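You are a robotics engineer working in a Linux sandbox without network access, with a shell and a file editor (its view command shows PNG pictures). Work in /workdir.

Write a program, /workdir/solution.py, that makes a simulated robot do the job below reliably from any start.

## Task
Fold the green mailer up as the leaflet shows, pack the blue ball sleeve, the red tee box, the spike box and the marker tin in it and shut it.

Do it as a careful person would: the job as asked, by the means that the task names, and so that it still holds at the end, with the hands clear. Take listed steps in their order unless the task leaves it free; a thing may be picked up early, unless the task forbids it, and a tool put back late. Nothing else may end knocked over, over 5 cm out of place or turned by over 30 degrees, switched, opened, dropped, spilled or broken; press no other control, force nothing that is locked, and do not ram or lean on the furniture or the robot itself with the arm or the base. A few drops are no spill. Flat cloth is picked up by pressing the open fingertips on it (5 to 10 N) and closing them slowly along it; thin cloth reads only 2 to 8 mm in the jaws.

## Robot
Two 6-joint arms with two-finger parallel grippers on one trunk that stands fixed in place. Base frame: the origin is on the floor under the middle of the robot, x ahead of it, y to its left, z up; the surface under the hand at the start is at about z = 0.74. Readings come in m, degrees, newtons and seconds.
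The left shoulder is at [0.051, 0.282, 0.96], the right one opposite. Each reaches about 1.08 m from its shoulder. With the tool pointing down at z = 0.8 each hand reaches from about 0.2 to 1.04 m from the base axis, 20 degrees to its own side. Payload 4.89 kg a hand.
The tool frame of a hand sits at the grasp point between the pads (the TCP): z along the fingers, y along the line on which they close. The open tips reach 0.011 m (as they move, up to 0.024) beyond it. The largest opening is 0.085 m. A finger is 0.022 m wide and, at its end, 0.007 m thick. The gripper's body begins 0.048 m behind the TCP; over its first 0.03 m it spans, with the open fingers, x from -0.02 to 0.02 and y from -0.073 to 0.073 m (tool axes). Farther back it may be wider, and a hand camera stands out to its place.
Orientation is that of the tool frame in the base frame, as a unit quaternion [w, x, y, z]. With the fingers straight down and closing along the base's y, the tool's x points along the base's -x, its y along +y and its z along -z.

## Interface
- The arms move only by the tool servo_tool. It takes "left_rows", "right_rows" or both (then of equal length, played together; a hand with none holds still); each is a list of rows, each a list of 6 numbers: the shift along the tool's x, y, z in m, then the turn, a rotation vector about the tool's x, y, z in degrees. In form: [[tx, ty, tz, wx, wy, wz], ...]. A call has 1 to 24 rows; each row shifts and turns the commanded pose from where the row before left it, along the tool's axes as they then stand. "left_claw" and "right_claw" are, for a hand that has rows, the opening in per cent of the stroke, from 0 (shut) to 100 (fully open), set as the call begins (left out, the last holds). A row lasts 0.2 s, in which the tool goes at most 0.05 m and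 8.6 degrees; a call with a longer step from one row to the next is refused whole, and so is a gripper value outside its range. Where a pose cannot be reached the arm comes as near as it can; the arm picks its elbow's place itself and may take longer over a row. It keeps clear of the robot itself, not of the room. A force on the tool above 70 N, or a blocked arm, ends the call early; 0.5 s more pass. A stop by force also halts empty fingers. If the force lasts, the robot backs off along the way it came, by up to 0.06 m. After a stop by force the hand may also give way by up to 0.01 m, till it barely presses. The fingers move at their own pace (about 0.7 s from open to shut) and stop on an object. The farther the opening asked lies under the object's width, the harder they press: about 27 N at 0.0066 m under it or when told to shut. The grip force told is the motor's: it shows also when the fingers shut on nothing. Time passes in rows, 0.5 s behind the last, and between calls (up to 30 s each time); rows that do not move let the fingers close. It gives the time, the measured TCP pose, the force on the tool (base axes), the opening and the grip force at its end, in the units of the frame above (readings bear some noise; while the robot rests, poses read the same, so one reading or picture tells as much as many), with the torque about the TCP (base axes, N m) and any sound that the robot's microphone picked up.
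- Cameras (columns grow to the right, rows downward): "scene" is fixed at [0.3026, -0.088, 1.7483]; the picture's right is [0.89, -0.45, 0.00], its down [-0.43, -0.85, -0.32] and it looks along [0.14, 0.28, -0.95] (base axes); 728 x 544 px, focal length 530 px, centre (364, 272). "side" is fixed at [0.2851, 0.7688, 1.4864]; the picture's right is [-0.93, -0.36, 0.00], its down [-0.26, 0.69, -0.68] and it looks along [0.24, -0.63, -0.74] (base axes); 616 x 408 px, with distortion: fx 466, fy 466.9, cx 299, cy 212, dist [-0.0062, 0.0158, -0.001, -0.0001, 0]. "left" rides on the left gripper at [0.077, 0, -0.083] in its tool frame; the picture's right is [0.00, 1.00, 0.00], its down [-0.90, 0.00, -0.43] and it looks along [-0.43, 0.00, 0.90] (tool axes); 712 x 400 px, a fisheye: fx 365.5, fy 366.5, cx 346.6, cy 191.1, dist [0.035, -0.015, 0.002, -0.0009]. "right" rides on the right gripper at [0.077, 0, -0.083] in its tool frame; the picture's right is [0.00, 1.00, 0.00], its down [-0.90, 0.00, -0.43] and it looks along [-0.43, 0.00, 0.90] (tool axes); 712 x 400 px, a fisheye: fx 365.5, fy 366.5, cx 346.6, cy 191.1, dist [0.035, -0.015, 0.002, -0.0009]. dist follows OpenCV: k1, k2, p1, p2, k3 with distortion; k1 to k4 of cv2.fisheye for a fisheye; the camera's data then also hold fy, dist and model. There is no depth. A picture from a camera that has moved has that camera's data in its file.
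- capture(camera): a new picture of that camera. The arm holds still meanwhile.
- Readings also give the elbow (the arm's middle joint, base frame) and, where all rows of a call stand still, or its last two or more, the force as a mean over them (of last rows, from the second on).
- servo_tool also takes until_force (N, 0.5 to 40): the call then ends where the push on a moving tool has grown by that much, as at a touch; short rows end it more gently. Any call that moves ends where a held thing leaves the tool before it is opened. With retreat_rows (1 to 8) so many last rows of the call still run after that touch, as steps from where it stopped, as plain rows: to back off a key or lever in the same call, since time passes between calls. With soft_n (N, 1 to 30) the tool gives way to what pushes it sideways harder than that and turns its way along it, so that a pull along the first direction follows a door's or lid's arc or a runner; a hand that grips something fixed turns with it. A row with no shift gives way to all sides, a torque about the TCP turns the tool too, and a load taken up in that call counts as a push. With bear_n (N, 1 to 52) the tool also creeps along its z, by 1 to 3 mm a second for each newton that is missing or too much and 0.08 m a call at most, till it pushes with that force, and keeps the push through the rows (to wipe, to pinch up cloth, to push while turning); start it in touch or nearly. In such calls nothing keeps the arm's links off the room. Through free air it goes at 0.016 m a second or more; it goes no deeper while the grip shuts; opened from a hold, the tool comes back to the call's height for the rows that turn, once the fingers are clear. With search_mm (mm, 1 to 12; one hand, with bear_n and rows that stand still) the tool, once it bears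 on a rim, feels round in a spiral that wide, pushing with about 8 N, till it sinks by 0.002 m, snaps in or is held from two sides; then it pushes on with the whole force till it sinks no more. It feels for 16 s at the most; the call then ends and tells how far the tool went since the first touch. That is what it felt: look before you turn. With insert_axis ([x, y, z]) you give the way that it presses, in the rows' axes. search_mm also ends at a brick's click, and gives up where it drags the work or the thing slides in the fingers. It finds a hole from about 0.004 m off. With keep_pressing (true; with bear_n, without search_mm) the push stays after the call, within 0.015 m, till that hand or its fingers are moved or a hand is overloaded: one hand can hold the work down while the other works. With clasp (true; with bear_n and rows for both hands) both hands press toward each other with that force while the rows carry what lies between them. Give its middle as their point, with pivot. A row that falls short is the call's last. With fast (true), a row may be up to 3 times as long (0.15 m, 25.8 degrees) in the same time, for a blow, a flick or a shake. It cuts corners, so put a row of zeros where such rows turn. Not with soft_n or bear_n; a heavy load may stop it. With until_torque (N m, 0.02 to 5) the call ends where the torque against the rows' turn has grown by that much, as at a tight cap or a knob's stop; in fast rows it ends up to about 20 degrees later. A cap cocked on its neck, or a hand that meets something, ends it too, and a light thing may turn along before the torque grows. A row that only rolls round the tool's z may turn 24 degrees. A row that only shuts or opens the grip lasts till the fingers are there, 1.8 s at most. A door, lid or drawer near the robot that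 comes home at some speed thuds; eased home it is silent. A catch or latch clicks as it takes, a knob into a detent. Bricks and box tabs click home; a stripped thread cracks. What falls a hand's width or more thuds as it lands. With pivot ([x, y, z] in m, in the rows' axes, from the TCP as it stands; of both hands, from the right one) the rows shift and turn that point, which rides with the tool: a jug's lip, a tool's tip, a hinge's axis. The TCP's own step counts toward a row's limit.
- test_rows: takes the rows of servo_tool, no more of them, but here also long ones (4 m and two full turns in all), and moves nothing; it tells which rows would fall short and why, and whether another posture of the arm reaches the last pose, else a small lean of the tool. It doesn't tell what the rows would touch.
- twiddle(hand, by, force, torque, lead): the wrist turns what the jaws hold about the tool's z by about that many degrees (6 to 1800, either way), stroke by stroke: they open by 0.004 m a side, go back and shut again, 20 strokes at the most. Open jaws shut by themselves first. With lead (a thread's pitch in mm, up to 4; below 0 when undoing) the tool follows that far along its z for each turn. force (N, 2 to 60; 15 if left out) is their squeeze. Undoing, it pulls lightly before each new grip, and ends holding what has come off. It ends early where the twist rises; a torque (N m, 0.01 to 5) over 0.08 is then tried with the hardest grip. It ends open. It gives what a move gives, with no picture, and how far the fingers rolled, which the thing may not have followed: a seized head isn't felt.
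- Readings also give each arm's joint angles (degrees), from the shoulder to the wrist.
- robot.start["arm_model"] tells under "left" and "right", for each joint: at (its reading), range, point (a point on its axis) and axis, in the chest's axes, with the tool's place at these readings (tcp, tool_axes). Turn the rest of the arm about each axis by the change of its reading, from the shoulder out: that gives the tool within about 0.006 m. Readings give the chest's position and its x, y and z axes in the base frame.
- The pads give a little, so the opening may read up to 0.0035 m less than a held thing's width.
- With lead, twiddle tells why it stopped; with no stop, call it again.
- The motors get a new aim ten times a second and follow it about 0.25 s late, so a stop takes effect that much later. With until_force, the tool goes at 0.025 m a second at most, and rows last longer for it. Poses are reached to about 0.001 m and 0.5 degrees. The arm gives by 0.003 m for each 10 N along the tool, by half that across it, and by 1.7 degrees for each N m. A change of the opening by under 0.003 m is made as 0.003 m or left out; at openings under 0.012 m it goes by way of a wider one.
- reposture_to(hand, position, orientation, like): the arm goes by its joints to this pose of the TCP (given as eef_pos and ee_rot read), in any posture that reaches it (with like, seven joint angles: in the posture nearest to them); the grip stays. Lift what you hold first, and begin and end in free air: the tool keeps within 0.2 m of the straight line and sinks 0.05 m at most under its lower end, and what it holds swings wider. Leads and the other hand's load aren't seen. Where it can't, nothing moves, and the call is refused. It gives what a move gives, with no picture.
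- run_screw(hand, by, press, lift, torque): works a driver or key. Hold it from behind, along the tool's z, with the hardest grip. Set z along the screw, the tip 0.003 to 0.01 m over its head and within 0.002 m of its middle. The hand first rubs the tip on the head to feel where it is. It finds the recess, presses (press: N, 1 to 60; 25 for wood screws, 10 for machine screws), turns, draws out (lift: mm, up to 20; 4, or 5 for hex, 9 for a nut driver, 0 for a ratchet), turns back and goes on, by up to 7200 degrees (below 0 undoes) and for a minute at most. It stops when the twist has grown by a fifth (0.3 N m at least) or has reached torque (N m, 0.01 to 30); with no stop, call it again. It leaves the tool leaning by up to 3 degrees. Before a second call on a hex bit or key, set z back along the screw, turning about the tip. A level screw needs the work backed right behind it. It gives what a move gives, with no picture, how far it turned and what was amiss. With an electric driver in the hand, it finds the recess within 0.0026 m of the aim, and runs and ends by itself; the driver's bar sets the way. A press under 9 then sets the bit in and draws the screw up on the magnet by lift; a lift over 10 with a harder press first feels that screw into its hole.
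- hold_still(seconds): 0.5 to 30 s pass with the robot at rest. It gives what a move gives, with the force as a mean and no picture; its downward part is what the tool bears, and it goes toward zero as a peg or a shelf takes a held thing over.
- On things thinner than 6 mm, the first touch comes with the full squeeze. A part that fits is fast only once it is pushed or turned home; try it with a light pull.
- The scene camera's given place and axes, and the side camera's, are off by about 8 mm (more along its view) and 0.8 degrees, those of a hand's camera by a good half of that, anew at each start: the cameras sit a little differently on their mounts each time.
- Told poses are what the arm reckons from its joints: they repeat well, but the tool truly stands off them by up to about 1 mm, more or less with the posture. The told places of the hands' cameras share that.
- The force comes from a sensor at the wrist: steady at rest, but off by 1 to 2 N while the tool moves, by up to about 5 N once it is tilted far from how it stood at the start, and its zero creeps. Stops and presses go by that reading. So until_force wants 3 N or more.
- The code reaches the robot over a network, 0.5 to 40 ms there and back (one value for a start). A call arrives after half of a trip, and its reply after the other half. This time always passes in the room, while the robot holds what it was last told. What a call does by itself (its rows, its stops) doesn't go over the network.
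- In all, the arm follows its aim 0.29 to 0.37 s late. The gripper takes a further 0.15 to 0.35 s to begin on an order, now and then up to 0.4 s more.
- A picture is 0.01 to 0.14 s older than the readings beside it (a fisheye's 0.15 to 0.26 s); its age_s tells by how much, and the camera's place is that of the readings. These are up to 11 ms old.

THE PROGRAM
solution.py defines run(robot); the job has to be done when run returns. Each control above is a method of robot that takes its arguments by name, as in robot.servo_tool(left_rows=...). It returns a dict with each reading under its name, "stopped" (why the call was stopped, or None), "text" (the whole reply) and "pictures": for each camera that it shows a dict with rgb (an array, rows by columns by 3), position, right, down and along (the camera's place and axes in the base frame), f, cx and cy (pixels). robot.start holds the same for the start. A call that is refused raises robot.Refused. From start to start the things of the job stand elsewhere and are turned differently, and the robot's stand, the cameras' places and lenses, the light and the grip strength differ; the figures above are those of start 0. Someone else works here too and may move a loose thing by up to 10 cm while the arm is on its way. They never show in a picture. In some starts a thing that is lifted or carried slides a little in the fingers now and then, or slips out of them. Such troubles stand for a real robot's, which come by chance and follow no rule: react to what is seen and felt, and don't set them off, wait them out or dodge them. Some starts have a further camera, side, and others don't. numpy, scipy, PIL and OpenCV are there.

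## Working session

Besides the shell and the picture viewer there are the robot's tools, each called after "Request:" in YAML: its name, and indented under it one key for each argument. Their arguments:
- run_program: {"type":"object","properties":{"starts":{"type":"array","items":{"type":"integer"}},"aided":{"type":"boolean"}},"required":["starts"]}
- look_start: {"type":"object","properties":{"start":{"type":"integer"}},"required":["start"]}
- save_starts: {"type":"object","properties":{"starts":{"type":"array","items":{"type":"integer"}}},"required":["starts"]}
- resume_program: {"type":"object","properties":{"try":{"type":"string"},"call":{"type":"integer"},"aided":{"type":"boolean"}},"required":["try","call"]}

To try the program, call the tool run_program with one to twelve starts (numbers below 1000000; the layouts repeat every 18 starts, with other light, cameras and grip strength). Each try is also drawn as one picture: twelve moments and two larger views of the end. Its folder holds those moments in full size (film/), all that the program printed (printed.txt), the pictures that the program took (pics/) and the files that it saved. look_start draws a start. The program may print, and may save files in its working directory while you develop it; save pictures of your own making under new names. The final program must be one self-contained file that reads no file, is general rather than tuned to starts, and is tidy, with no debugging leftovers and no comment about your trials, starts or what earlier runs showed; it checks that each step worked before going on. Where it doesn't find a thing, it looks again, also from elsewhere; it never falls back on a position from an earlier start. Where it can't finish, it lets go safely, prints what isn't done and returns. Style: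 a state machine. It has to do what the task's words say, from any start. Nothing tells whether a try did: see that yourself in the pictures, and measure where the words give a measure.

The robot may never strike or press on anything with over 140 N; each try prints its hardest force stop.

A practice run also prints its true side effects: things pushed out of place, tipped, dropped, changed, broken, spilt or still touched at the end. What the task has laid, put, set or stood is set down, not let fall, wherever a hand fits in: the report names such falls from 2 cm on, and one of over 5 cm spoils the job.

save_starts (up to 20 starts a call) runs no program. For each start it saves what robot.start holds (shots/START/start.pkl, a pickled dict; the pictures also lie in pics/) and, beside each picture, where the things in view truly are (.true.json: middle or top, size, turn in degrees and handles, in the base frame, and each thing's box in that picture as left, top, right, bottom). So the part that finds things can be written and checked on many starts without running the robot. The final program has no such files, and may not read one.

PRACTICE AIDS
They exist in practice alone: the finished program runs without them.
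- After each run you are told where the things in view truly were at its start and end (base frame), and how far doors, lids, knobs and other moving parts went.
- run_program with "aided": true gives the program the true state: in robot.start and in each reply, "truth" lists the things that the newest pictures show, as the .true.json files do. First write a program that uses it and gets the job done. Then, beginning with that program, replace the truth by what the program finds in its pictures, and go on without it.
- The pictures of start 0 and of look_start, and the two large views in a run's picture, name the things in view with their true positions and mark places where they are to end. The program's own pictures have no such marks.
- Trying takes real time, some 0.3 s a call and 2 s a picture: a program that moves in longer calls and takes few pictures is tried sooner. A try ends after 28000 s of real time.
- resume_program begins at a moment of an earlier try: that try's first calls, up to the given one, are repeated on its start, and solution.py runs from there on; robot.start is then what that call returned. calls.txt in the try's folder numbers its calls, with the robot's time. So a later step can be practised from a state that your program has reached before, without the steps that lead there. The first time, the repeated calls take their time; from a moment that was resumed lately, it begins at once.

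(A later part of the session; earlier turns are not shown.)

```bash
cd /workdir/runs; for d in 046_*; do echo $d; cut -c1-200 $d/log.txt | grep -v view; done
```

```text
046_start15
#7 press t17 L [-0.6 70.6  3. ] F[ 2.  -3.2  9.3] w85.5 g0 | 0 0 1 y0 t0
#8 drag t18 L [-29.4  71.5   3.1] F[ 4.4 -0.7 10.6] w86.0 g1 | -19 1 2 y0 t0
   want [-30.   0.] 0
#9 drag t19 L [-30.8  71.    2.8] F[ 0.6 -1.7  9.6] w86.4 g2 | -18 2 2 y1 t0
   want [-15.4   1.5] 12
#10 drag t21 L [-49.6  70.5   3. ] F[ 5.2 -1.9 11.6] w86.0 g2 | -25 8 1 y4 t0
   want [-20.4   6.6] 25
#11 drag t22 L [-51.1  80.5   2.7] F[ 1.  -1.7  7.2] w86.8 g3 | -25 8 2 y4 t0
   want [-37.8  11.1] 10
#12 harder t23 L [-51.2  80.5   2.6] F[ 1.2 -2.4 17.1] w87.2 g3 | -25 8 2 y4 t0
#13 drag t25 L [-52.   81.6   2.1] F[-0.8 -0.2 14.4] w88.1 g4 | -25 8 2 y4 t0
   want [-20.4  16.6] 25
   STOP 14 stopped in row 2 (left hand): the held thing left the tool; the commanded pose is now the measured one
#15 cap scene | -25 8 2 y4 t0
#16 go t30 L [20.1 29.6 59.5] F[-0.2 -0.9 -0.5] w29.5 g0 R [  28.  -142.4   61.1] F[ 0.6 -0.   0.4] w0.0 g22 | 0 0 2 y0 t0
#18 press t33 L [20.3 30.5  6.9] F[ 5.8 -4.4 29.7] w30.8 g3 | 0 0 1 y0 t0
#20 edge t36 R [  28.2 -133.8    1.2] F[-0.6 -8.3  0.3] w0.0 g21 | 1 1 1 y1 t0 (l30)
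#21 edge+ t36 R [  28.5 -131.7    1.5] F[ -0.1 -11.2   0.1] w0.0 g21 | 0 3 1 y1 t0 (l28)
   STOP 22 stopped in row 1 (left hand): the force on the tool passed its limit at 70 N (the readings are from after the stop); the commanded pose is now the measured one
#22 edge+ t37 R [  29.  -130.1    1.4] F[ 0.1 -0.3  0.5] w0.0 g22 | -1 6 1 y1 t0 (l4) stopped in row 1 (left hand): the force on the tool passed its limit at 70 N (the readings are from after the stop
#23 edge+ t38 R [  27.8 -120.8    0.7] F[ 0.2 -2.3  0.3] w0.0 g23 | -2 14 1 y1 t0
#24 edge+ t39 R [  27.9 -117.1    0.4] F[ 0.3 -3.7  2. ] w0.0 g23 | -1 17 1 y1 t0
   STOP 25 None
#25 lift t42 R [ 27.8 -89.2  52.5] F[ 0.2 -0.8  0.2] w0.0 g23 | -2 18 1 y2 t0 right hand out of reach, approached as far as the arm can: row 10 (row 10: the arm would meet the other arm; short by 0.00
#26 again t43 R [  27.8 -141.    60.7] F[-0.1  0.1  0.4] w0.0 g23 | -2 18 1 y2 t0
#28 edge t45 R [  27.6 -129.     0.3] F[-0.1 -0.5  0.1] w0.0 g23 | -2 18 1 y2 t0
#29 edge+ t46 R [  28.1 -125.1    0.3] F[-0.2 -0.4  0.3] w0.0 g22 | -2 18 1 y2 t0 (l3)
#30 edge+ t47 R [  27.3 -121.4    0.4] F[0.2 0.1 0.2] w0.0 g22 | -2 18 1 y2 t0
#31 edge+ t48 R [  28.2 -117.9    0.4] F[-0.  -0.7  0.3] w0.0 g22 | -2 18 1 y2 t0 (l3)
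#32 edge+ t49 R [  28.4 -114.4    0.7] F[ 0.3 -3.   0.7] w0.0 g22 | -1 20 1 y2 t0 (l3)
   STOP 33 None
#33 lift t52 R [ 27.8 -89.5  51.2] F[-0.  -0.1  0.3] w0.0 g22 | -1 21 1 y2 t0 right hand out of reach, approached as far as the arm can: row 10 (row 10: the arm would meet the other arm; short by 0.00
#34 again t53 R [  27.9 -141.2   60.3] F[0.  0.4 0.3] w0.0 g23 | -1 21 1 y2 t0
#36 edge t55 R [  28.2 -129.4    0.2] F[ 0.1 -0.6  0.8] w0.0 g22 | -1 21 1 y2 t0 (l3)
#37 edge+ t56 R [  28.2 -124.9    0.5] F[-0.2 -0.5  0.4] w0.0 g23 | -1 21 1 y2 t0
#38 edge+ t57 R [  27.5 -121.5    0.4] F[ 0.1 -0.6  0.4] w0.0 g22 | -1 21 1 y2 t0
#39 edge+ t58 R [  28.2 -117.1    0.5] F[ 0.1 -0.1  0.4] w0.0 g22 | -1 21 1 y2 t0 (l3)
#40 edge+ t58 R [  27.6 -113.6    0.2] F[ 0.2 -0.9  0.3] w0.0 g22 | -1 21 1 y2 t0 (l3)
   STOP 41 None
#41 lift t61 R [ 27.7 -89.2  50.9] F[ 0.3 -0.4  0.2] w0.0 g23 | -1 21 1 y2 t0 (l3) right hand out of reach, approached as far as the arm can: row 10 (row 10: the arm would meet the other arm; short by
#42 again t62 R [  28.3 -141.1   60.2] F[-0.3  0.4  0.3] w0.0 g23 | -1 21 1 y2 t0 (l3)
#43 free t63 R [  28.4 -142.7   60.6] F[ 0.4 -0.1  0.4] w0.0 g23 | -1 21 1 y2 t0 (l3)
046_start28
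#7 press t15 L [-0.6 70.2  3. ] F[ 0.1 -2.3  8.2] w61.2 g3 | 0 0 1 y0 t0
#8 drag t16 L [-29.2  71.3   3. ] F[3.2 1.  7.6] w61.2 g2 | -15 -1 1 y0 t0
   want [-30.   0.] 0
#9 drag t18 L [-31.1  70.6   3.5] F[-1.1 -0.5  7.3] w61.2 g3 | -15 -1 1 y0 t0
   want [-15.4   1.5] 12
#10 drag t19 L [-49.4  70.5   3.4] F[ 3.8 -1.1  9. ] w61.6 g4 | -21 1 1 y1 t0
   want [-20.4   6.6] 25
#11 drag t20 L [-50.7  79.9   3.3] F[ 1.  -2.8  8.2] w61.2 g3 | -22 2 1 y0 t0
   want [-37.8  11.1] 10
#12 harder t21 L [-51.1  80.2   3.2] F[ 1.1 -4.  15.2] w62.3 g6 | -22 2 1 y0 t0
#13 drag t23 L [-51.   81.1   2.8] F[ 0.4 -0.3 15.2] w61.9 g4 | -21 3 2 y1 t0
   want [-20.4  16.6] 25
   STOP 14 stopped in row 2 (left hand): the held thing left the tool; the commanded pose is now the measured one
#15 cap scene | -21 3 1 y1 t0
#16 go t28 L [20.2 29.  59.6] F[ 0.4 -0.2  0.1] w29.6 g0 R [  29.5 -142.3   61.1] F[-0.5  0.8 -0.3] w0.0 g24 | 0 0 1 y0 t0
#18 press t31 L [20.2 30.1  7.4] F[ 3.4 -6.7 24.8] w30.8 g4 | 0 0 1 y0 t0
#20 edge t33 R [  28.6 -133.1    1.5] F[ 1.  -6.   0.4] w0.0 g19 | -0 1 1 y0 t0 (l25)
#21 edge+ t34 R [  29.  -130.8    1.5] F[-0.8 -9.6  1. ] w0.0 g19 | -0 3 1 y0 t0 (l23)
#22 edge+ t34 R [  29.  -127.9    1.2] F[ 1.6 -9.9  2.2] w0.0 g19 | -1 6 1 y0 t0 (l22)
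#23 edge+ t35 R [  28.7 -125.     0.9] F[-1.6 -8.7  0.3] w0.0 g19 | -1 9 1 y0 t0 (l21)
#24 edge+ t36 R [  28.8 -122.6    0.8] F[  1.7 -12.6   1. ] w0.0 g19 | -1 11 1 y0 t0 (l22)
#25 lift t39 R [ 29.5 -87.4  53.8] F[-0.5  0.1 -0.2] w0.0 g23 F=5 | -1 12 1 y0 t0 (l21)
#26 again t40 R [  29.6 -141.9   61.1] F[0.  1.1 0.4] w0.0 g23 | -1 12 1 y0 t0 (l21)
#28 edge t42 R [  29.5 -129.7    1.1] F[-0.   0.3  0.4] w0.0 g23 | -1 12 1 y0 t0 (l21)
#29 edge+ t43 R [  29.2 -126.1    1.4] F[-0.   0.3  0.3] w0.0 g23 | -1 12 1 y0 t0 (l21)
#30 edge+ t44 R [  28.9 -122.3    1.1] F[-0.9  0.  -0.4] w0.0 g19 | -1 12 1 y0 t0 (l21)
#31 edge+ t44 R [  29.  -122.2    1.3] F[-1.4 -8.9 -0.2] w0.0 g19 | -1 12 1 y0 t0 (l21)
#32 edge+ t45 R [  28.6 -122.1    1. ] F[  1.8 -15.1   1.5] w0.0 g19 | -1 12 1 y0 t0 (l20)
#33 lift t48 R [ 28.6 -88.3  54.3] F[-0.4 -5.2  1.6] w0.0 g19 F=61 | -1 12 1 y0 t0 (l21)
#34 again t49 R [  29.  -141.8   60.9] F[ 0.3  0.8 -0.4] w0.0 g23 F=27 | -1 12 1 y0 t0 (l21)
#36 edge t51 R [  28.9 -130.4    0.7] F[-0.1 -0.3  0.7] w0.0 g23 | -1 12 1 y0 t0 (l21)
#37 edge+ t52 R [  29.4 -126.     1.2] F[ 0.4 -0.   0.2] w0.0 g24 | -1 12 1 y0 t0 (l21)
#38 edge+ t52 R [  29.2 -122.5    0.8] F[ 0.2 -0.2  0.8] w0.0 g24 | -1 12 1 y0 t0 (l21)
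#39 edge+ t53 R [  29.  -118.4    0.9] F[0.3 0.  0.3] w0.0 g24 | -1 12 1 y0 t0 (l21)
#40 edge+ t54 R [  28.9 -116.5    1.4] F[-1.  -5.8  2.6] w0.0 g20 | -1 12 1 y0 t0 (l21)
#41 lift t57 R [ 29.  -85.   55.7] F[-0.5 -4.   0.6] w0.0 g18 F=65 | -1 12 1 y0 t0 (l21)
#42 again t58 R [  29.3 -142.3   60.8] F[-0.3  0.8 -0.4] w0.0 g23 F=30 | -1 12 1 y0 t0 (l21)
#43 free t59 R [  29.6 -142.6   61.9] F[0.9 0.1 0.4] w0.0 g24 | -1 12 1 y0 t0 (l19)
046_start8
#7 press t15 L [-0.3 69.8  2.8] F[-0.5 -2.8 10.9] w85.5 g1 | 0 0 1 y0 t0
#8 drag t16 L [-28.7  71.1   2.7] F[4.2 0.7 9.7] w85.9 g1 | -18 -0 1 y0 t0
   want [-30.   0.] 0
#9 drag t17 L [-30.1  71.2   2.8] F[-0.3 -1.5  9.6] w86.3 g2 | -18 -0 1 y0 t0
   want [-15.4   1.5] 12
#10 drag t19 L [-48.5  69.9   2.8] F[ 3.9 -1.7 12.2] w85.9 g0 | -23 3 2 y2 t0
   want [-20.4   6.6] 25
#11 drag t20 L [-49.5  80.5   2.7] F[ 3.9 -2.8 10.1] w85.9 g1 | -25 3 1 y2 t0
   want [-37.8  11.1] 10
#12 harder t21 L [-49.6  80.6   2.5] F[ 4.3 -4.4 18.5] w85.9 g2 | -25 3 1 y2 t0
#13 drag t23 L [-50.4  81.2   1.8] F[-0.6 -0.9 14.9] w88.2 g4 | -24 5 2 y3 t0
   want [-20.4  16.6] 25
   STOP 14 stopped in row 2 (left hand): the held thing left the tool; the commanded pose is now the measured one
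#15 cap scene | -24 5 2 y3 t0
#16 go t27 L [19.6 30.1 60. ] F[ 0.7 -0.4 -0.1] w30.0 g0 R [  28.2 -142.7   60.4] F[-0.4 -0.2  0. ] w0.0 g24 | 0 0 2 y0 t0
#18 press t30 L [20.2 31.2  6.5] F[ 2.3 -6.4 31.5] w31.5 g4 | 0 0 1 y0 t0
#20 edge t33 R [  28.4 -133.8    0.4] F[  1.1 -10.2   1.2] w0.0 g21 | 0 1 1 y0 t0 (l30)
   STOP 21 stopped in row 1 (left hand): the force on the tool passed its limit at 70 N (the readings are from after the stop); the commanded pose is now the measured one
#21 edge+ t34 R [  27.9 -131.4    0.9] F[ 0.2 -0.9  0.4] w0.0 g24 | 0 4 1 y0 t0 (l4) stopped in row 1 (left hand): the force on the tool passed its limit at 70 N (the readings are from after the stop)
#22 edge+ t35 R [  28.  -124.4    0.4] F[-0.  -3.4  3. ] w0.0 g22 | 0 10 1 y1 t0
#23 edge+ t35 R [  28.2 -120.3    0.4] F[ 0.7 -4.2  4.5] w0.0 g21 | 0 14 1 y1 t0 (l3)
#24 edge+ t36 R [  27.6 -116.1    0.2] F[ 0.1 -4.3  4. ] w0.0 g21 | -0 18 1 y1 t0 (l3)
#25 lift t39 R [ 28.3 -84.4  55. ] F[-0.6 -0.4  0.6] w0.0 g24 | 1 19 1 y1 t0 (l3)
#26 again t40 R [  28.  -141.6   60.1] F[ 0.4 -0.6  0.5] w0.0 g24 | 1 19 1 y1 t0 (l3)
#28 edge t42 R [  28.  -129.9    0.3] F[-0.4 -1.8  2.5] w0.0 g24 | 1 19 1 y1 t0 (l3)
#29 edge+ t43 R [  27.7 -126.2    0.2] F[ 0.3 -2.9  4. ] w0.0 g24 | 1 19 1 y1 t0 (l3)
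#30 edge+ t44 R [  28.4 -122.4    0.2] F[-0.5 -2.5  4.1] w0.0 g24 | 1 19 1 y1 t0 (l3)
#31 edge+ t45 R [  28.  -118.7    0.4] F[ 0.1 -3.4  4.9] w0.0 g24 | 1 19 1 y1 t0 (l3)
#32 edge+ t46 R [  28.2 -115.1    0.2] F[ 1.1 -4.3  4.9] w0.0 g24 | 1 19 1 y1 t0 (l3)
#33 lift t48 R [ 27.8 -83.2  54.5] F[-0.5 -0.8  0.2] w0.0 g24 | -0 20 1 y1 t0 (l3)
#34 again t50 R [  27.8 -142.1   59.6] F[-0.1  0.3  0.1] w0.0 g24 | -0 20 1 y1 t0 (l3)
#36 edge t52 R [  27.7 -130.     0.2] F[ 0.4 -2.1  3.1] w0.0 g24 | 1 20 1 y1 t0 (l3)
#37 edge+ t53 R [  27.8 -126.6    0.3] F[-0.6 -2.3  3.2] w0.0 g24 | 1 20 1 y1 t0 (l3)
#38 edge+ t54 R [  28.3 -122.7    0.3] F[-0.8 -2.5  3.7] w0.0 g24 | 1 20 1 y1 t0 (l3)
#39 edge+ t54 R [  27.6 -118.8    0.3] F[-0.2 -2.9  4.1] w0.0 g24 | 1 20 1 y1 t0 (l3)
#40 edge+ t55 R [  28.2 -114.7    0.3] F[ 0.2 -2.6  4. ] w0.0 g24 | 1 20 1 y1 t0 (l3)
#41 lift t58 R [ 28.7 -83.7  55.2] F[-0.  -0.7  0.1] w0.0 g24 | 1 20 1 y1 t0 (l3)
#42 again t59 R [  28.  -142.5   60.5] F[-0.4 -0.5  0.8] w0.0 g24 | 1 20 1 y1 t0 (l3)
#43 free t60 R [  27.8 -142.9   60. ] F[0.7 0.3 0.4] w0.0 g24 | 1 20 1 y1 t0 (l4)
046_start9
#7 press t17 L [-0.6 69.6  3. ] F[ 2.3 -1.7  8. ] w85.7 g0 | 0 0 1 y0 t0
#8 drag t18 L [-29.8  69.3   3.3] F[4.7 0.4 8.7] w86.0 g1 | -16 1 2 y1 t0
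   want [-30.   0.] 0
#9 drag t19 L [-31.1  69.3   3.3] F[ 0.6 -0.9  8.7] w85.7 g1 | -16 2 2 y1 t0
   want [-15.4   1.5] 12
#10 drag t20 L [-49.7  69.2   3. ] F[ 4.4 -1.6  7.9] w85.7 g1 | -22 6 2 y3 t0
   want [-20.4   6.6] 25
#11 drag t22 L [-51.3  78.3   3.1] F[ 1.  -4.1  8.9] w86.0 g1 | -22 6 2 y3 t0
   want [-37.8  11.1] 10
#12 harder t23 L [-51.3  78.3   2.9] F[ 1.8 -5.4 16.2] w86.0 g2 | -22 6 2 y3 t0
#13 drag t24 L [-52.3  79.9   2.7] F[-1.4 -0.6 12.8] w87.2 g6 | -22 6 2 y3 t0
   want [-20.4  16.6] 25
   STOP 14 stopped in row 2 (left hand): the held thing left the tool; the commanded pose is now the measured one
#15 cap scene | -22 6 2 y3 t0
   STOP 16 None
#16 go t29 L [ 7.6 47.3 52.3] F[0.6 0.5 0. ] w29.9 g0 R [ 60.6  43.6 130.9] F[ 0.5 -0.4  0.2] w0.0 g30 | 0 0 2 y0 t0 right hand out of reach, approached as far as the arm can: row 12 (row 12: the arm 
   STOP 17 None
#18 press t34 L [11.5 43.1 41.8] F[0.9 0.1 0.2] w29.9 g0 | 0 0 2 y0 t0
   STOP 19 None
   STOP 20 None
#20 edge t36 R [ 60.6  43.5 130.8] F[ 0.3 -0.6  0.4] w0.0 g31 | 0 0 2 y0 t0 right hand out of reach, approached as far as the arm can: row 1 (row 1: the arm would meet the other arm; short by 0.005 m 
   STOP 21 None
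#21 edge+ t37 R [ 60.6  43.5 130.8] F[ 0.2 -0.5  0.5] w0.0 g31 | 0 0 2 y0 t0 right hand out of reach, approached as far as the arm can: row 1 (row 1: the arm would meet the other arm; short by 0.036 m
   STOP 22 None
#22 edge+ t37 R [ 60.6  43.5 130.8] F[ 0.  -0.5  0.4] w0.0 g31 | 0 0 2 y0 t0 right hand out of reach, approached as far as the arm can: row 1 (row 1: the arm would meet the other arm; short by 0.036 m
   STOP 23 None
#23 edge+ t38 R [ 60.6  43.5 130.8] F[ 0.4 -0.2  0.4] w0.0 g31 | 0 0 2 y0 t0 right hand out of reach, approached as far as the arm can: row 1 (row 1: the arm would meet the other arm; short by 0.035 m
   STOP 24 None
#24 edge+ t39 R [ 60.6  43.5 130.8] F[ 0.1 -0.2  0.6] w0.0 g30 | 0 0 2 y0 t0 right hand out of reach, approached as far as the arm can: row 1 (row 1: the arm would meet the other arm; short by 0.034 m
   STOP 25 None
#25 lift t40 R [ 60.6  43.5 130.8] F[-0.2 -0.6  0.7] w0.0 g30 | 0 0 2 y0 t0 right hand out of reach, approached as far as the arm can: row 1 (row 1: the arm would meet the other arm; short by 0.034 m 
   STOP 26 None
#26 again t41 R [ 60.6  43.5 130.8] F[ 0.  -0.5  0.3] w0.0 g31 | 0 0 2 y0 t0 right hand out of reach, approached as far as the arm can: row 1 (row 1: the arm would meet the other arm; short by 0.033 m
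   STOP 27 None
   STOP 28 None
#28 edge t42 R [ 60.6  43.5 130.8] F[ 0.1 -0.4  0.4] w0.0 g30 | 0 0 2 y0 t0 right hand out of reach, approached as far as the arm can: row 1 (row 1: the arm would meet the other arm; short by 0.005 m 
   STOP 29 None
#29 edge+ t43 R [ 60.6  43.5 130.8] F[ 0.5 -0.1  0.5] w0.0 g31 | 0 0 2 y0 t0 right hand out of reach, approached as far as the arm can: row 1 (row 1: the arm would meet the other arm; short by 0.036 m
   STOP 30 None
#30 edge+ t44 R [ 60.6  43.5 130.8] F[0.2 0.  0.7] w0.0 g30 | 0 0 2 y0 t0 right hand out of reach, approached as far as the arm can: row 1 (row 1: the arm would meet the other arm; short by 0.036 m an
   STOP 31 None
#31 edge+ t45 R [ 60.6  43.5 130.8] F[ 0.4 -0.3  0.6] w0.0 g31 | 0 0 2 y0 t0 right hand out of reach, approached as far as the arm can: row 1 (row 1: the arm would meet the other arm; short by 0.035 m
   STOP 32 None
#32 edge+ t46 R [ 60.6  43.5 130.8] F[ 0.2 -0.5  0.3] w0.0 g31 | 0 0 2 y0 t0 right hand out of reach, approached as far as the arm can: row 1 (row 1: the arm would meet the other arm; short by 0.034 m
   STOP 33 None
#33 lift t46 R [ 60.6  43.5 130.8] F[ 0.2 -0.5  0.5] w0.0 g31 | 0 0 2 y0 t0 right hand out of reach, approached as far as the arm can: row 1 (row 1: the arm would meet the other arm; short by 0.034 m 
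   STOP 34 None
#34 again t47 R [ 60.6  43.5 130.8] F[ 0.6 -0.4  0.5] w0.0 g31 | 0 0 2 y0 t0 right hand out of reach, approached as far as the arm can: row 1 (row 1: the arm would meet the other arm; short by 0.033 m
   STOP 35 None
   STOP 36 None
#36 edge t49 R [ 60.6  43.5 130.8] F[ 0.  -0.5  0.5] w0.0 g30 | 0 0 2 y0 t0 right hand out of reach, approached as far as the arm can: row 1 (row 1: the arm would meet the other arm; short by 0.005 m 
   STOP 37 None
#37 edge+ t50 R [ 60.6  43.5 130.8] F[-0.1 -0.3  0.7] w0.0 g31 | 0 0 2 y0 t0 right hand out of reach, approached as far as the arm can: row 1 (row 1: the arm would meet the other arm; short by 0.036 m
   STOP 38 None
#38 edge+ t50 R [ 60.6  43.5 130.8] F[ 0.2 -0.6  0.6] w0.0 g30 | 0 0 2 y0 t0 right hand out of reach, approached as far as the arm can: row 1 (row 1: the arm would meet the other arm; short by 0.036 m
   STOP 39 None
#39 edge+ t51 R [ 60.6  43.5 130.8] F[ 0.  -0.3  0.5] w0.0 g31 | 0 0 2 y0 t0 right hand out of reach, approached as far as the arm can: row 1 (row 1: the arm would meet the other arm; short by 0.035 m
   STOP 40 None
#40 edge+ t52 R [ 60.6  43.5 130.8] F[ 0.2 -0.3  0.8] w0.0 g31 | 0 0 2 y0 t0 right hand out of reach, approached as far as the arm can: row 1 (row 1: the arm would meet the other arm; short by 0.034 m
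   STOP 41 None
#41 lift t53 R [ 60.6  43.5 130.8] F[ 0.  -0.3  0.7] w0.0 g31 | 0 0 2 y0 t0 right hand out of reach, approached as far as the arm can: row 1 (row 1: the arm would meet the other arm; short by 0.034 m 
   STOP 42 None
#42 again t54 R [ 60.6  43.5 130.8] F[ 0.1 -0.3  0.7] w0.0 g30 | 0 0 2 y0 t0 right hand out of reach, approached as far as the arm can: row 1 (row 1: the arm would meet the other arm; short by 0.033 m
   STOP 43 None
#43 free t54 R [ 60.6  43.5 130.8] F[ 0.  -0.3  0.6] w0.0 g30 | 0 0 2 y0 t0 right hand out of reach, approached as far as the arm can: row 1 (row 1: the arm would meet the other arm; short by 0.029 m 
```

```bash
cd /workdir/runs; sed -n '1,/===== lidback/p' 042_start4/log.txt | grep -v STOP | cut -c1-150 | sed 's/stopped in.*/STOP/'
```

```text
===== walls 0
#1 go t4 L [14.7 21.6 60.4] F[0.5 1.4 0.3] w0.0 g24 R [  28.4 -141.3   60. ] F[ 0.2 -0.1  0.3] w0.0 g24 | 0 0 1 y-0 t0
#3 press t7 L [14.8 22.1  8.3] F[ 1.4 -2.8 39.7] w0.0 g19 | 0 0 1 y-0 t0
#5 edge t10 R [  28.6 -133.6    0.5] F[ -1.9 -11.5   3.8] w0.0 g19 | 0 0 1 y-0 t0 (l40)
#6 edge+ t11 R [  29.2 -132.1    0.5] F[  0.5 -14.8   4.7] w0.0 g19 | 0 1 1 y1 t0 (l40)
#7 edge+ t12 R [  29.3 -131.8    0.7] F[  1.2 -17.6   5.6] w0.0 g19 | 0 2 1 y1 t0 (l39)
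#8 lift t15 R [  29.5 -100.7   56.5] F[  4.1 -15.2  15.3] w0.0 g19 F=56 | 0 4 1 y1 t0 (l38)
#9 free t16 R [  28.7 -141.2   60.2] F[-0.3  0.8  0. ] w0.0 g23 F=24 | 0 4 1 y1 t0 (l38)
#10 F t19 R [ 28.  -22.2  30.5] F[  4.1 -10.7  17. ] w0.0 g19 F=146 eFL=-21 eFR=-21 | 0 4 1 y1 t0 (l38)
#11 wait t29 F=151 eFL=-44 eFR=-44 | 0 4 1 y1 t0 (l38) (r9)
#12 back t30 R [ 28.9 -78.1  55.3] F[ 0.   0.6 -0.4] w0.0 g24 F=89 eFL=-22 eFR=-22 | 0 4 1 y1 t0 (l40)
#13  t32 L [-15.4  51.1 105.7] F[0.5 1.4 0.3] w0.0 g24 R [ 28.4 -87.6 135.2] F[ 0.2  0.6 -0.9] w0.0 g23 | -1 4 2 y1 t0
#14 go t36 L [-19.9 310.1 130.1] F[ 0.3 -0.5  0.8] w0.0 g24 R [  0.5 184.7 130.5] F[ 0.8  1.3 -1.6] w0.0 g24 | 0 0 2 y0 t0
#16 press t40 R [  0.3 185.    8.9] F[ 5.5 -2.1 23.4] w0.0 g19 | 0 0 2 y0 t0
#18 edge t44 L [-20.4 304.    0.7] F[ 1.1 12.5  1.7] w0.0 g19 | -0 -1 2 y0 t0 (r24)
#19 edge+ t44 L [-21.1 303.4   0.9] F[-0.8 16.3  0.6] w0.0 g19 | -0 -1 2 y0 t0 (r25)
#20 lift t47 L [-21.3 275.6  52.1] F[-1.5 10.6 10.5] w0.0 g19 tuck=58 | 1 -2 2 y0 t0 (r24)
#21 free t48 L [-20.2 312.7  55.7] F[ 0.7 -0.2  0.3] w0.0 g24 tuck=25 | 1 -2 2 y0 t0 (r25)
#22 go t53 L [-10.9 260.1  79. ] F[0.6 0.6 1.1] w70.4 g0 R [195.7   0.7 119.4] F[-0.2  0.7 -0.4] w85.3 g0 | 1 -2 2 y0 t0
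#24 press t56 R [196.    0.7   4.6] F[ 3.4 -5.  23.5] w85.6 g0 | 1 -2 2 y0 t0
#25 raise t58 L [-10.1 204.5  37.3] F[0.4 4.3 1.8] w70.8 g2 tuck=82 | 1 -2 2 y0 t0 (r23)
#26 pinch t60 L [-10.3 231.6  33.4] F[-0.9 -1.5  4.7] w3.2 g24 tuck=89 | 1 -2 2 y0 t0 (r23)
#27 swing t64 L [ -9.2 -92.  141.5] F[3.7 0.3 1.3] w2.7 g24 lid=10 tuck=-40 | 1 -1 2 y0 t0 (r22)
#29 over t67 R [66.4 33.8 41.3] F[ 0.1 -0.1 -0.2] w0.0 g16 B=137 lid=8 eBR=-3 | -1 -1 2 y0 t0 (l3)
#30 Bpress t68 L [-10.6 -89.6 145. ] F[-1.  -6.1  3.5] w2.7 g23 R [66.5 23.9 32.3] F[ 0.2 12.4 19.4] w0.0 g16 B=143 lid=-4 tuck=-31 eBR=-10 | -1 -1 1 
#31 wait t78 B=147 lid=-11 tuck=-28 eBR=-27 | -1 -1 1 y0 t0 (l4) (r16)
#32 off t80 L [-10.5 -81.1 152.5] F[ 1.1 -1.6  2.2] w2.7 g24 R [ 67.3  27.6 105.7] F[ 0.1  0.5 -0.7] w0.0 g15 B=137 lid=1 tuck=-32 eBR=-12 | -1 0 1 y0
#35 press t84 R [195.9   0.5   4.5] F[ 3.3 -3.8 23.2] w85.6 g1 | -1 0 2 y0 t0
#36 d t86 L [-10.2  48.4 210. ] F[-0.1 -0.2  4.1] w2.7 g24 tuck=-3 | -1 0 2 y0 t0 (r24)
#37 open t89 L [-10.3  48.4 213.5] F[0.7 0.2 0.2] w49.6 g0 | -1 0 2 y0 t0 (r24)
#38 up t91 L [-200.1   48.8  272.1] F[ 0.5 -0.5  0.2] w49.6 g0 B=87 | -1 0 2 y0 t0 (r24)
#39 cap scene | -1 0 2 y0 t0
===== ears 39
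#41 ear t99 L [-65.1  28.4  30.7] F[ 0.5 -1.4  0.3] w0.0 g23 B=80 eBL=149 | 0 0 2 y0 t0 (r25)
#42 wait t107 | 0 0 2 y0 t0 (r24)
#43 off t110 L [-179.8   17.2  121.5] F[ 1.  -0.5 -0.2] w0.0 g24 eBL=88 | 0 0 2 y0 t0 (r23)
#45 ear t117 L [-65.4 -30.5  30.4] F[0.5 1.7 0.4] w0.0 g24 F=78 eFL=159 | 0 5 2 y-1 t0 (r23)
#46 wait t125 | 0 5 2 y-1 t0 (r22)
#47 off t127 L [-182.7  -19.3  121.1] F[0.3 0.4 0.2] w0.0 g23 eFL=94 | 0 5 2 y-1 t0 (r22)
#51 press t135 L [-194.8   -0.1    3.3] F[ 5.9 -3.5 22.9] w85.6 g1 | 0 5 2 y-1 t0
#53 ear t143 R [66.1 30.6 29.5] F[ 1.8  0.8 -0.5] w0.0 g24 eBR=151 | 0 0 2 y-0 t0 (l22)
#54 wait t152 | 0 0 2 y-0 t0 (l21)
#55 off t154 R [180.4  18.8 119.1] F[ 0.2  1.1 -1.1] w0.0 g23 eBR=90 | 0 0 2 y-0 t0 (l20)
#57 ear t160 R [ 66.2 -29.8  29.2] F[ 0.9  0.7 -0.7] w0.0 g23 eFR=161 | 0 6 2 y1 t0 (l20)
#58 wait t169 | 0 6 2 y1 t0 (l20)
#59 off t171 R [183.7 -18.1 119.4] F[ 0.2 -0.  -0.8] w0.0 g23 eFR=95 | 0 6 2 y1 t0 (l19)
#61 F up t176 R [ 20.1 -62.   51.2] F[-0.2  0.1 -0.1] w0.0 g23 F=91 | 0 6 2 y1 t0 (l20)
#62 F off t179 R [ 20.6 140.6 214.7] F[-0.5  0.4  0.6] w0.0 g23 F=90 | 0 6 2 y1 t0 (l20)
#63 B up t181 R [ 20.6  37.5 214.3] F[0.  1.5 0.1] w0.0 g24 lid=8 tuck=10 | 0 6 2 y1 t0 (l20)
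#64 B off t184 R [150.7 -20.3 278.9] F[0.4 1.4 0. ] w0.0 g23 B=88 tuck=5 | 0 6 2 y1 t0 (l21)
#65 cap scene B=88 F=90 tuck=5 eBL=88 eFL=94 | 0 6 2 y1 t0
===== sides 65
#67 l t189 L [-40.2  -2.5 110.1] F[ 1.6 -0.6 -0.7] w0.0 g23 R [257.9   0.  109.4] F[ 0.1 -0.   0.2] w0.0 g23 | 0 6 1 y1 t0
#69 press t192 L [-40.4  -3.    4.6] F[ 1.6 -2.3 16.6] w0.0 g19 eFR=95 | 0 0 1 y0 t0
#72 edge t196 R [251.1   0.4   0.9] F[3.5 0.7 5.7] w0.0 g23 | 0 0 1 y0 t0 (l17)
#73 edge+ t197 R [250.7   0.5   0.9] F[7.9 0.4 6.9] w0.0 g18 | 0 0 1 y0 t0 (l17)
#74 lift t200 R [242.7  -0.2  31.4] F[9.5 0.4 2.6] w0.0 g19 tR=13 iR=14 | -1 0 1 y0 t0 (l18)
#75 lift t201 R [219.7  -0.1  55.9] F[5.9 1.  5.4] w0.0 g19 tR=11 iR=47 | -2 0 1 y0 t0 (l18)
#76 free t202 R [261.1  -0.1  58.7] F[-0.4  0.5  0. ] w0.0 g23 tR=0 iR=19 | -2 0 1 y0 t0 (l17)
#77 ease t203 L [-41.5  -2.8   4.6] F[-0.9 -0.3 14.7] w0.0 g19 | -2 0 1 y0 t0
#78 p1a t206 R [178.1  -8.   81.5] F[2.5 0.3 0.4] w0.0 g19 oR=23 tR=13 iR=55 | -2 1 1 y0 t0 (l15)
#79 p1b t211 R [67.8 -8.  94.8] F[0.4 0.8 1.5] w0.0 g19 oR=86 iR=60 | -2 1 1 y0 t0 (l15)
#80 p1c t212 R [193.2  -7.8  89.5] F[-0.5  0.5  0.6] w0.0 g23 oR=44 tR=1 iR=31 | -2 1 1 y0 t0 (l15)
#81 p2 t217 R [92.6 -7.7 72.1] F[-0.6 -0.1 10.3] w0.0 g19 eBR=90 oR=89 tR=64 iR=46 | -2 1 1 y0 t0 (l14)
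#82 deeper t217 R [92.7 -7.7 69.8] F[ 0.1 -0.4 11.9] w0.0 g20 tR=86 iR=36 | -2 1 1 y0 t0 (l15)
#83 wait t220 tR=90 iR=34 | -2 1 1 y0 t0 (l14) (r11)
#84 p2off t222 R [179.5  -7.6  76.1] F[-0.5  0.  -0.2] w0.0 g23 oR=49 tR=48 iR=32 | -2 1 1 y0 t0 (l15)
#86 at t226 R [148.    0.6  73.4] F[ 1.4 -0.3 -1.5] w63.6 g0 | -2 1 1 y0 t0 (l15)
#87 in t229 R [79.7 -0.  49.7] F[2.9 0.2 0.1] w64.3 g2 oR=83 tR=61 iR=38 | -2 1 1 y0 t0 (l15)
#88 V68,47 w53 t230 R [80.3 -0.  41.5] F[ 1.4  0.9 -0.2] w51.6 g0 oR=85 tR=73 iR=44 | -2 1 1 y0 t0 (l15)
#89 V75,55 w45 t232 R [82.  -0.1 35.1] F[-1.2  0.3  0.4] w43.6 g2 eFR=92 tR=70 iR=62 | -2 1 1 y0 t0 (l15)
#90 V80,64 w38 t234 R [84.5 -0.2 28.7] F[0.  0.  0.8] w38.4 g1 eFR=89 oR=88 tR=88 iR=56 | -2 1 1 y0 t0 (l15)
#91 V82,73 w31 t235 R [86.9  0.1 22.2] F[-0.2  1.3  0.3] w31.6 g1 tR=93 iR=62 | -2 1 1 y0 t0 (l14)
#92 V82,82 w25 t237 R [88.8 -0.1 20. ] F[-3.4 -0.   1.6] w25.2 g2 tR=98 iR=64 | -1 1 1 y0 t0 (l15)
#93 w17 t238 R [92.6 -0.  21. ] F[-1.4  1.1  5.7] w21.2 g18 tR=86 iR=81 | 0 1 1 y0 t0 (l15)
#94 w13 t239 R [94.3 -0.  21.3] F[-3.1 -0.2  6.5] w17.6 g19 tR=77 iR=93 | 0 1 1 y0 t0 (l15)
#95 w10 t241 R [97.8  0.3 18.5] F[1.  0.1 3.1] w9.6 g2 oR=90 tR=81 iR=100 | 0 1 1 y0 t0 (l15) heard: click, click
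#96 shut t242 R [97.8  0.4 18.4] F[0.3 1.5 2.5] w9.6 g17 | 0 1 1 y0 t0 (l16)
#97 drag t244 R [97.7  0.4 18.4] F[ 2.8 -1.  15.5] w9.2 g17 | 0 1 1 y0 t0 (l15)
#98 open t246 R [97.8  0.2 18.6] F[-0.2  0.3 -0.2] w13.6 g0 | 0 1 1 y0 t0 (l15)
#101 grip t251 R [97.6  0.6 28.3] F[-0.3  0.1 -0.4] w9.6 g29 | 0 1 2 y0 t0
#102 go t253 L [-258.2   -1.3  110.8] F[ 0.7 -0.2  0.6] w0.0 g23 | -1 2 2 y0 t0
#105 edge t256 L [-250.4   -1.1    0.9] F[-1.3  0.7  0.4] w0.0 g19 | 0 2 2 y0 t0
#106 edge+ t258 L [-249.5   -0.8    1.2] F[-4.5  1.1  0.1] w0.0 g19 | 1 2 2 y0 t0 (r5)
#107 edge+ t259 L [-248.8   -1.3    1.7] F[-6.5  0.3  0.3] w0.0 g19 | 2 1 1 y0 t0 (r7)
#108 lift t261 L [-240.1   -1.2   33.9] F[-9.1  0.2  3.6] w0.0 g19 tL=14 iL=15 | 2 1 2 y0 t0 (r8)
#109 lift t263 L [-218.4   -1.    58. ] F[-4.6  0.2  6. ] w0.0 g19 tL=11 iL=47 | 2 1 2 y0 t0 (r7)
#110 free t264 L [-261.4   -1.4   60.7] F[0.6 0.3 0.6] w0.0 g24 tL=-1 iL=18 | -1 1 2 y0 t0
#111 p1a t267 L [-177.1   -9.5   82.9] F[-1.8 -0.9  1.2] w0.0 g19 oL=23 tL=14 iL=58 | 0 1 2 y0 t0
#112 p1b t272 L [-67.2  -9.5  96.4] F[0.2 0.7 1.8] w0.0 g19 oL=88 tL=11 | 0 1 2 y0 t0
#113 p1c t273 L [-192.1   -9.3   90. ] F[0.8 1.  0.7] w0.0 g24 oL=44 tL=1 iL=31 | 0 1 2 y0 t0
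#114 p2 t277 L [-92.2  -8.2  72.4] F[0.9 0.1 9.8] w0.0 g19 eBL=90 oL=90 tL=53 iL=56 | 0 1 2 y0 t0
#115 deeper t278 L [-92.7  -8.2  69.6] F[ 0.5 -1.8 11.4] w0.0 g19 oL=88 tL=79 iL=39 | 0 1 2 y0 t0
#116 wait t281 tL=82 iL=38 | 0 1 2 y0 t0 (l11)
#117 p2off t283 L [-179.8   -9.3   77.7] F[1.3 0.3 0.7] w0.0 g23 oL=49 tL=43 iL=33 | 0 1 2 y0 t0
#119 at t287 L [-147.6   -1.1   74.9] F[ 1.2  2.1 -0.6] w63.6 g0 eBL=88 | -1 1 2 y0 t0
#120 in t290 L [-79.6  -0.8  51.1] F[-0.3  2.6 -0.2] w64.0 g1 oL=86 tL=56 iL=40 | 0 1 2 y0 t0
#121 V68,47 w53 t291 L [-80.3  -0.5  43. ] F[0.2 0.8 0.3] w52.8 g0 oL=87 tL=67 iL=47 | 0 1 2 y0 t0
#122 V75,55 w45 t293 L [-82.   -0.7  37.4] F[ 0.9  1.6 -0.2] w45.2 g0 tL=76 iL=52 | 0 1 2 y0 t0
#123 V80,64 w38 t294 L [-84.2  -0.8  30.3] F[0.8 0.4 1.2] w38.0 g1 tL=86 iL=55 | 0 1 2 y0 t0 STOP
#124 V80,64 w38 t295 L [-84.2  -0.   29.7] F[-0.  -0.2  1.9] w38.4 g2 | 0 1 2 y0 t0
#125 V82,73 w31 t296 L [-87.5  -0.2  23.4] F[-0.9  0.4  1.3] w28.8 g2 eBL=90 eFL=90 oL=90 tL=93 iL=62 | 0 1 2 y0 t0
#126 V82,82 w25 t298 L [-90.6   0.4  21.7] F[-2.5  0.7  4.5] w22.4 g20 tL=90 iL=74 | 1 1 1 y0 t0
#127 w17 t300 L [-93.5   0.2  20. ] F[0.7 0.4 0.6] w18.8 g6 tL=80 iL=89 | 0 1 2 y0 t0 STOP
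#128 w17 t301 L [-93.6   0.4  20. ] F[ 0.9 -0.2  4.3] w18.8 g6 | -1 1 2 y0 t0
#129 w13 t302 L [-96.2  -0.1  18.9] F[-0.7  0.9  2.2] w12.4 g1 tL=70 iL=108 | 0 1 2 y0 t0 (r3) STOP
#130 w13 t303 L [-96.3  -0.2  19. ] F[0.9 0.9 1. ] w12.4 g1 | 0 1 2 y0 t0
#131 w10 t305 L [-97.6   0.4  18.8] F[0.7 0.7 1.1] w9.2 g22 iL=109 | 0 1 2 y0 t0
#132 shut t305 L [-97.5   0.4  18.8] F[-0.4  1.1  0.1] w10.4 g1 tL=75 iL=104 | 0 1 2 y0 t0 STOP
#133 shut t306 L [-97.8   0.4  18.8] F[1.1 0.6 0.6] w9.2 g18 | 0 1 2 y0 t0
#134 drag t308 L [-97.8   0.4  18.7] F[-0.8 -2.3 17.3] w9.2 g17 tL=77 | 0 1 2 y0 t0
#135 open t310 L [-97.8   0.4  18.7] F[ 1.8 -0.   0.6] w14.4 g0 iL=102 | 0 1 2 y0 t0
#137 cap scene eBR=90 eFR=90 oL=90 oR=90 tL=77 tR=81 iL=102 iR=99 | 0 0 2 y0 t0
===== lidback 137
```

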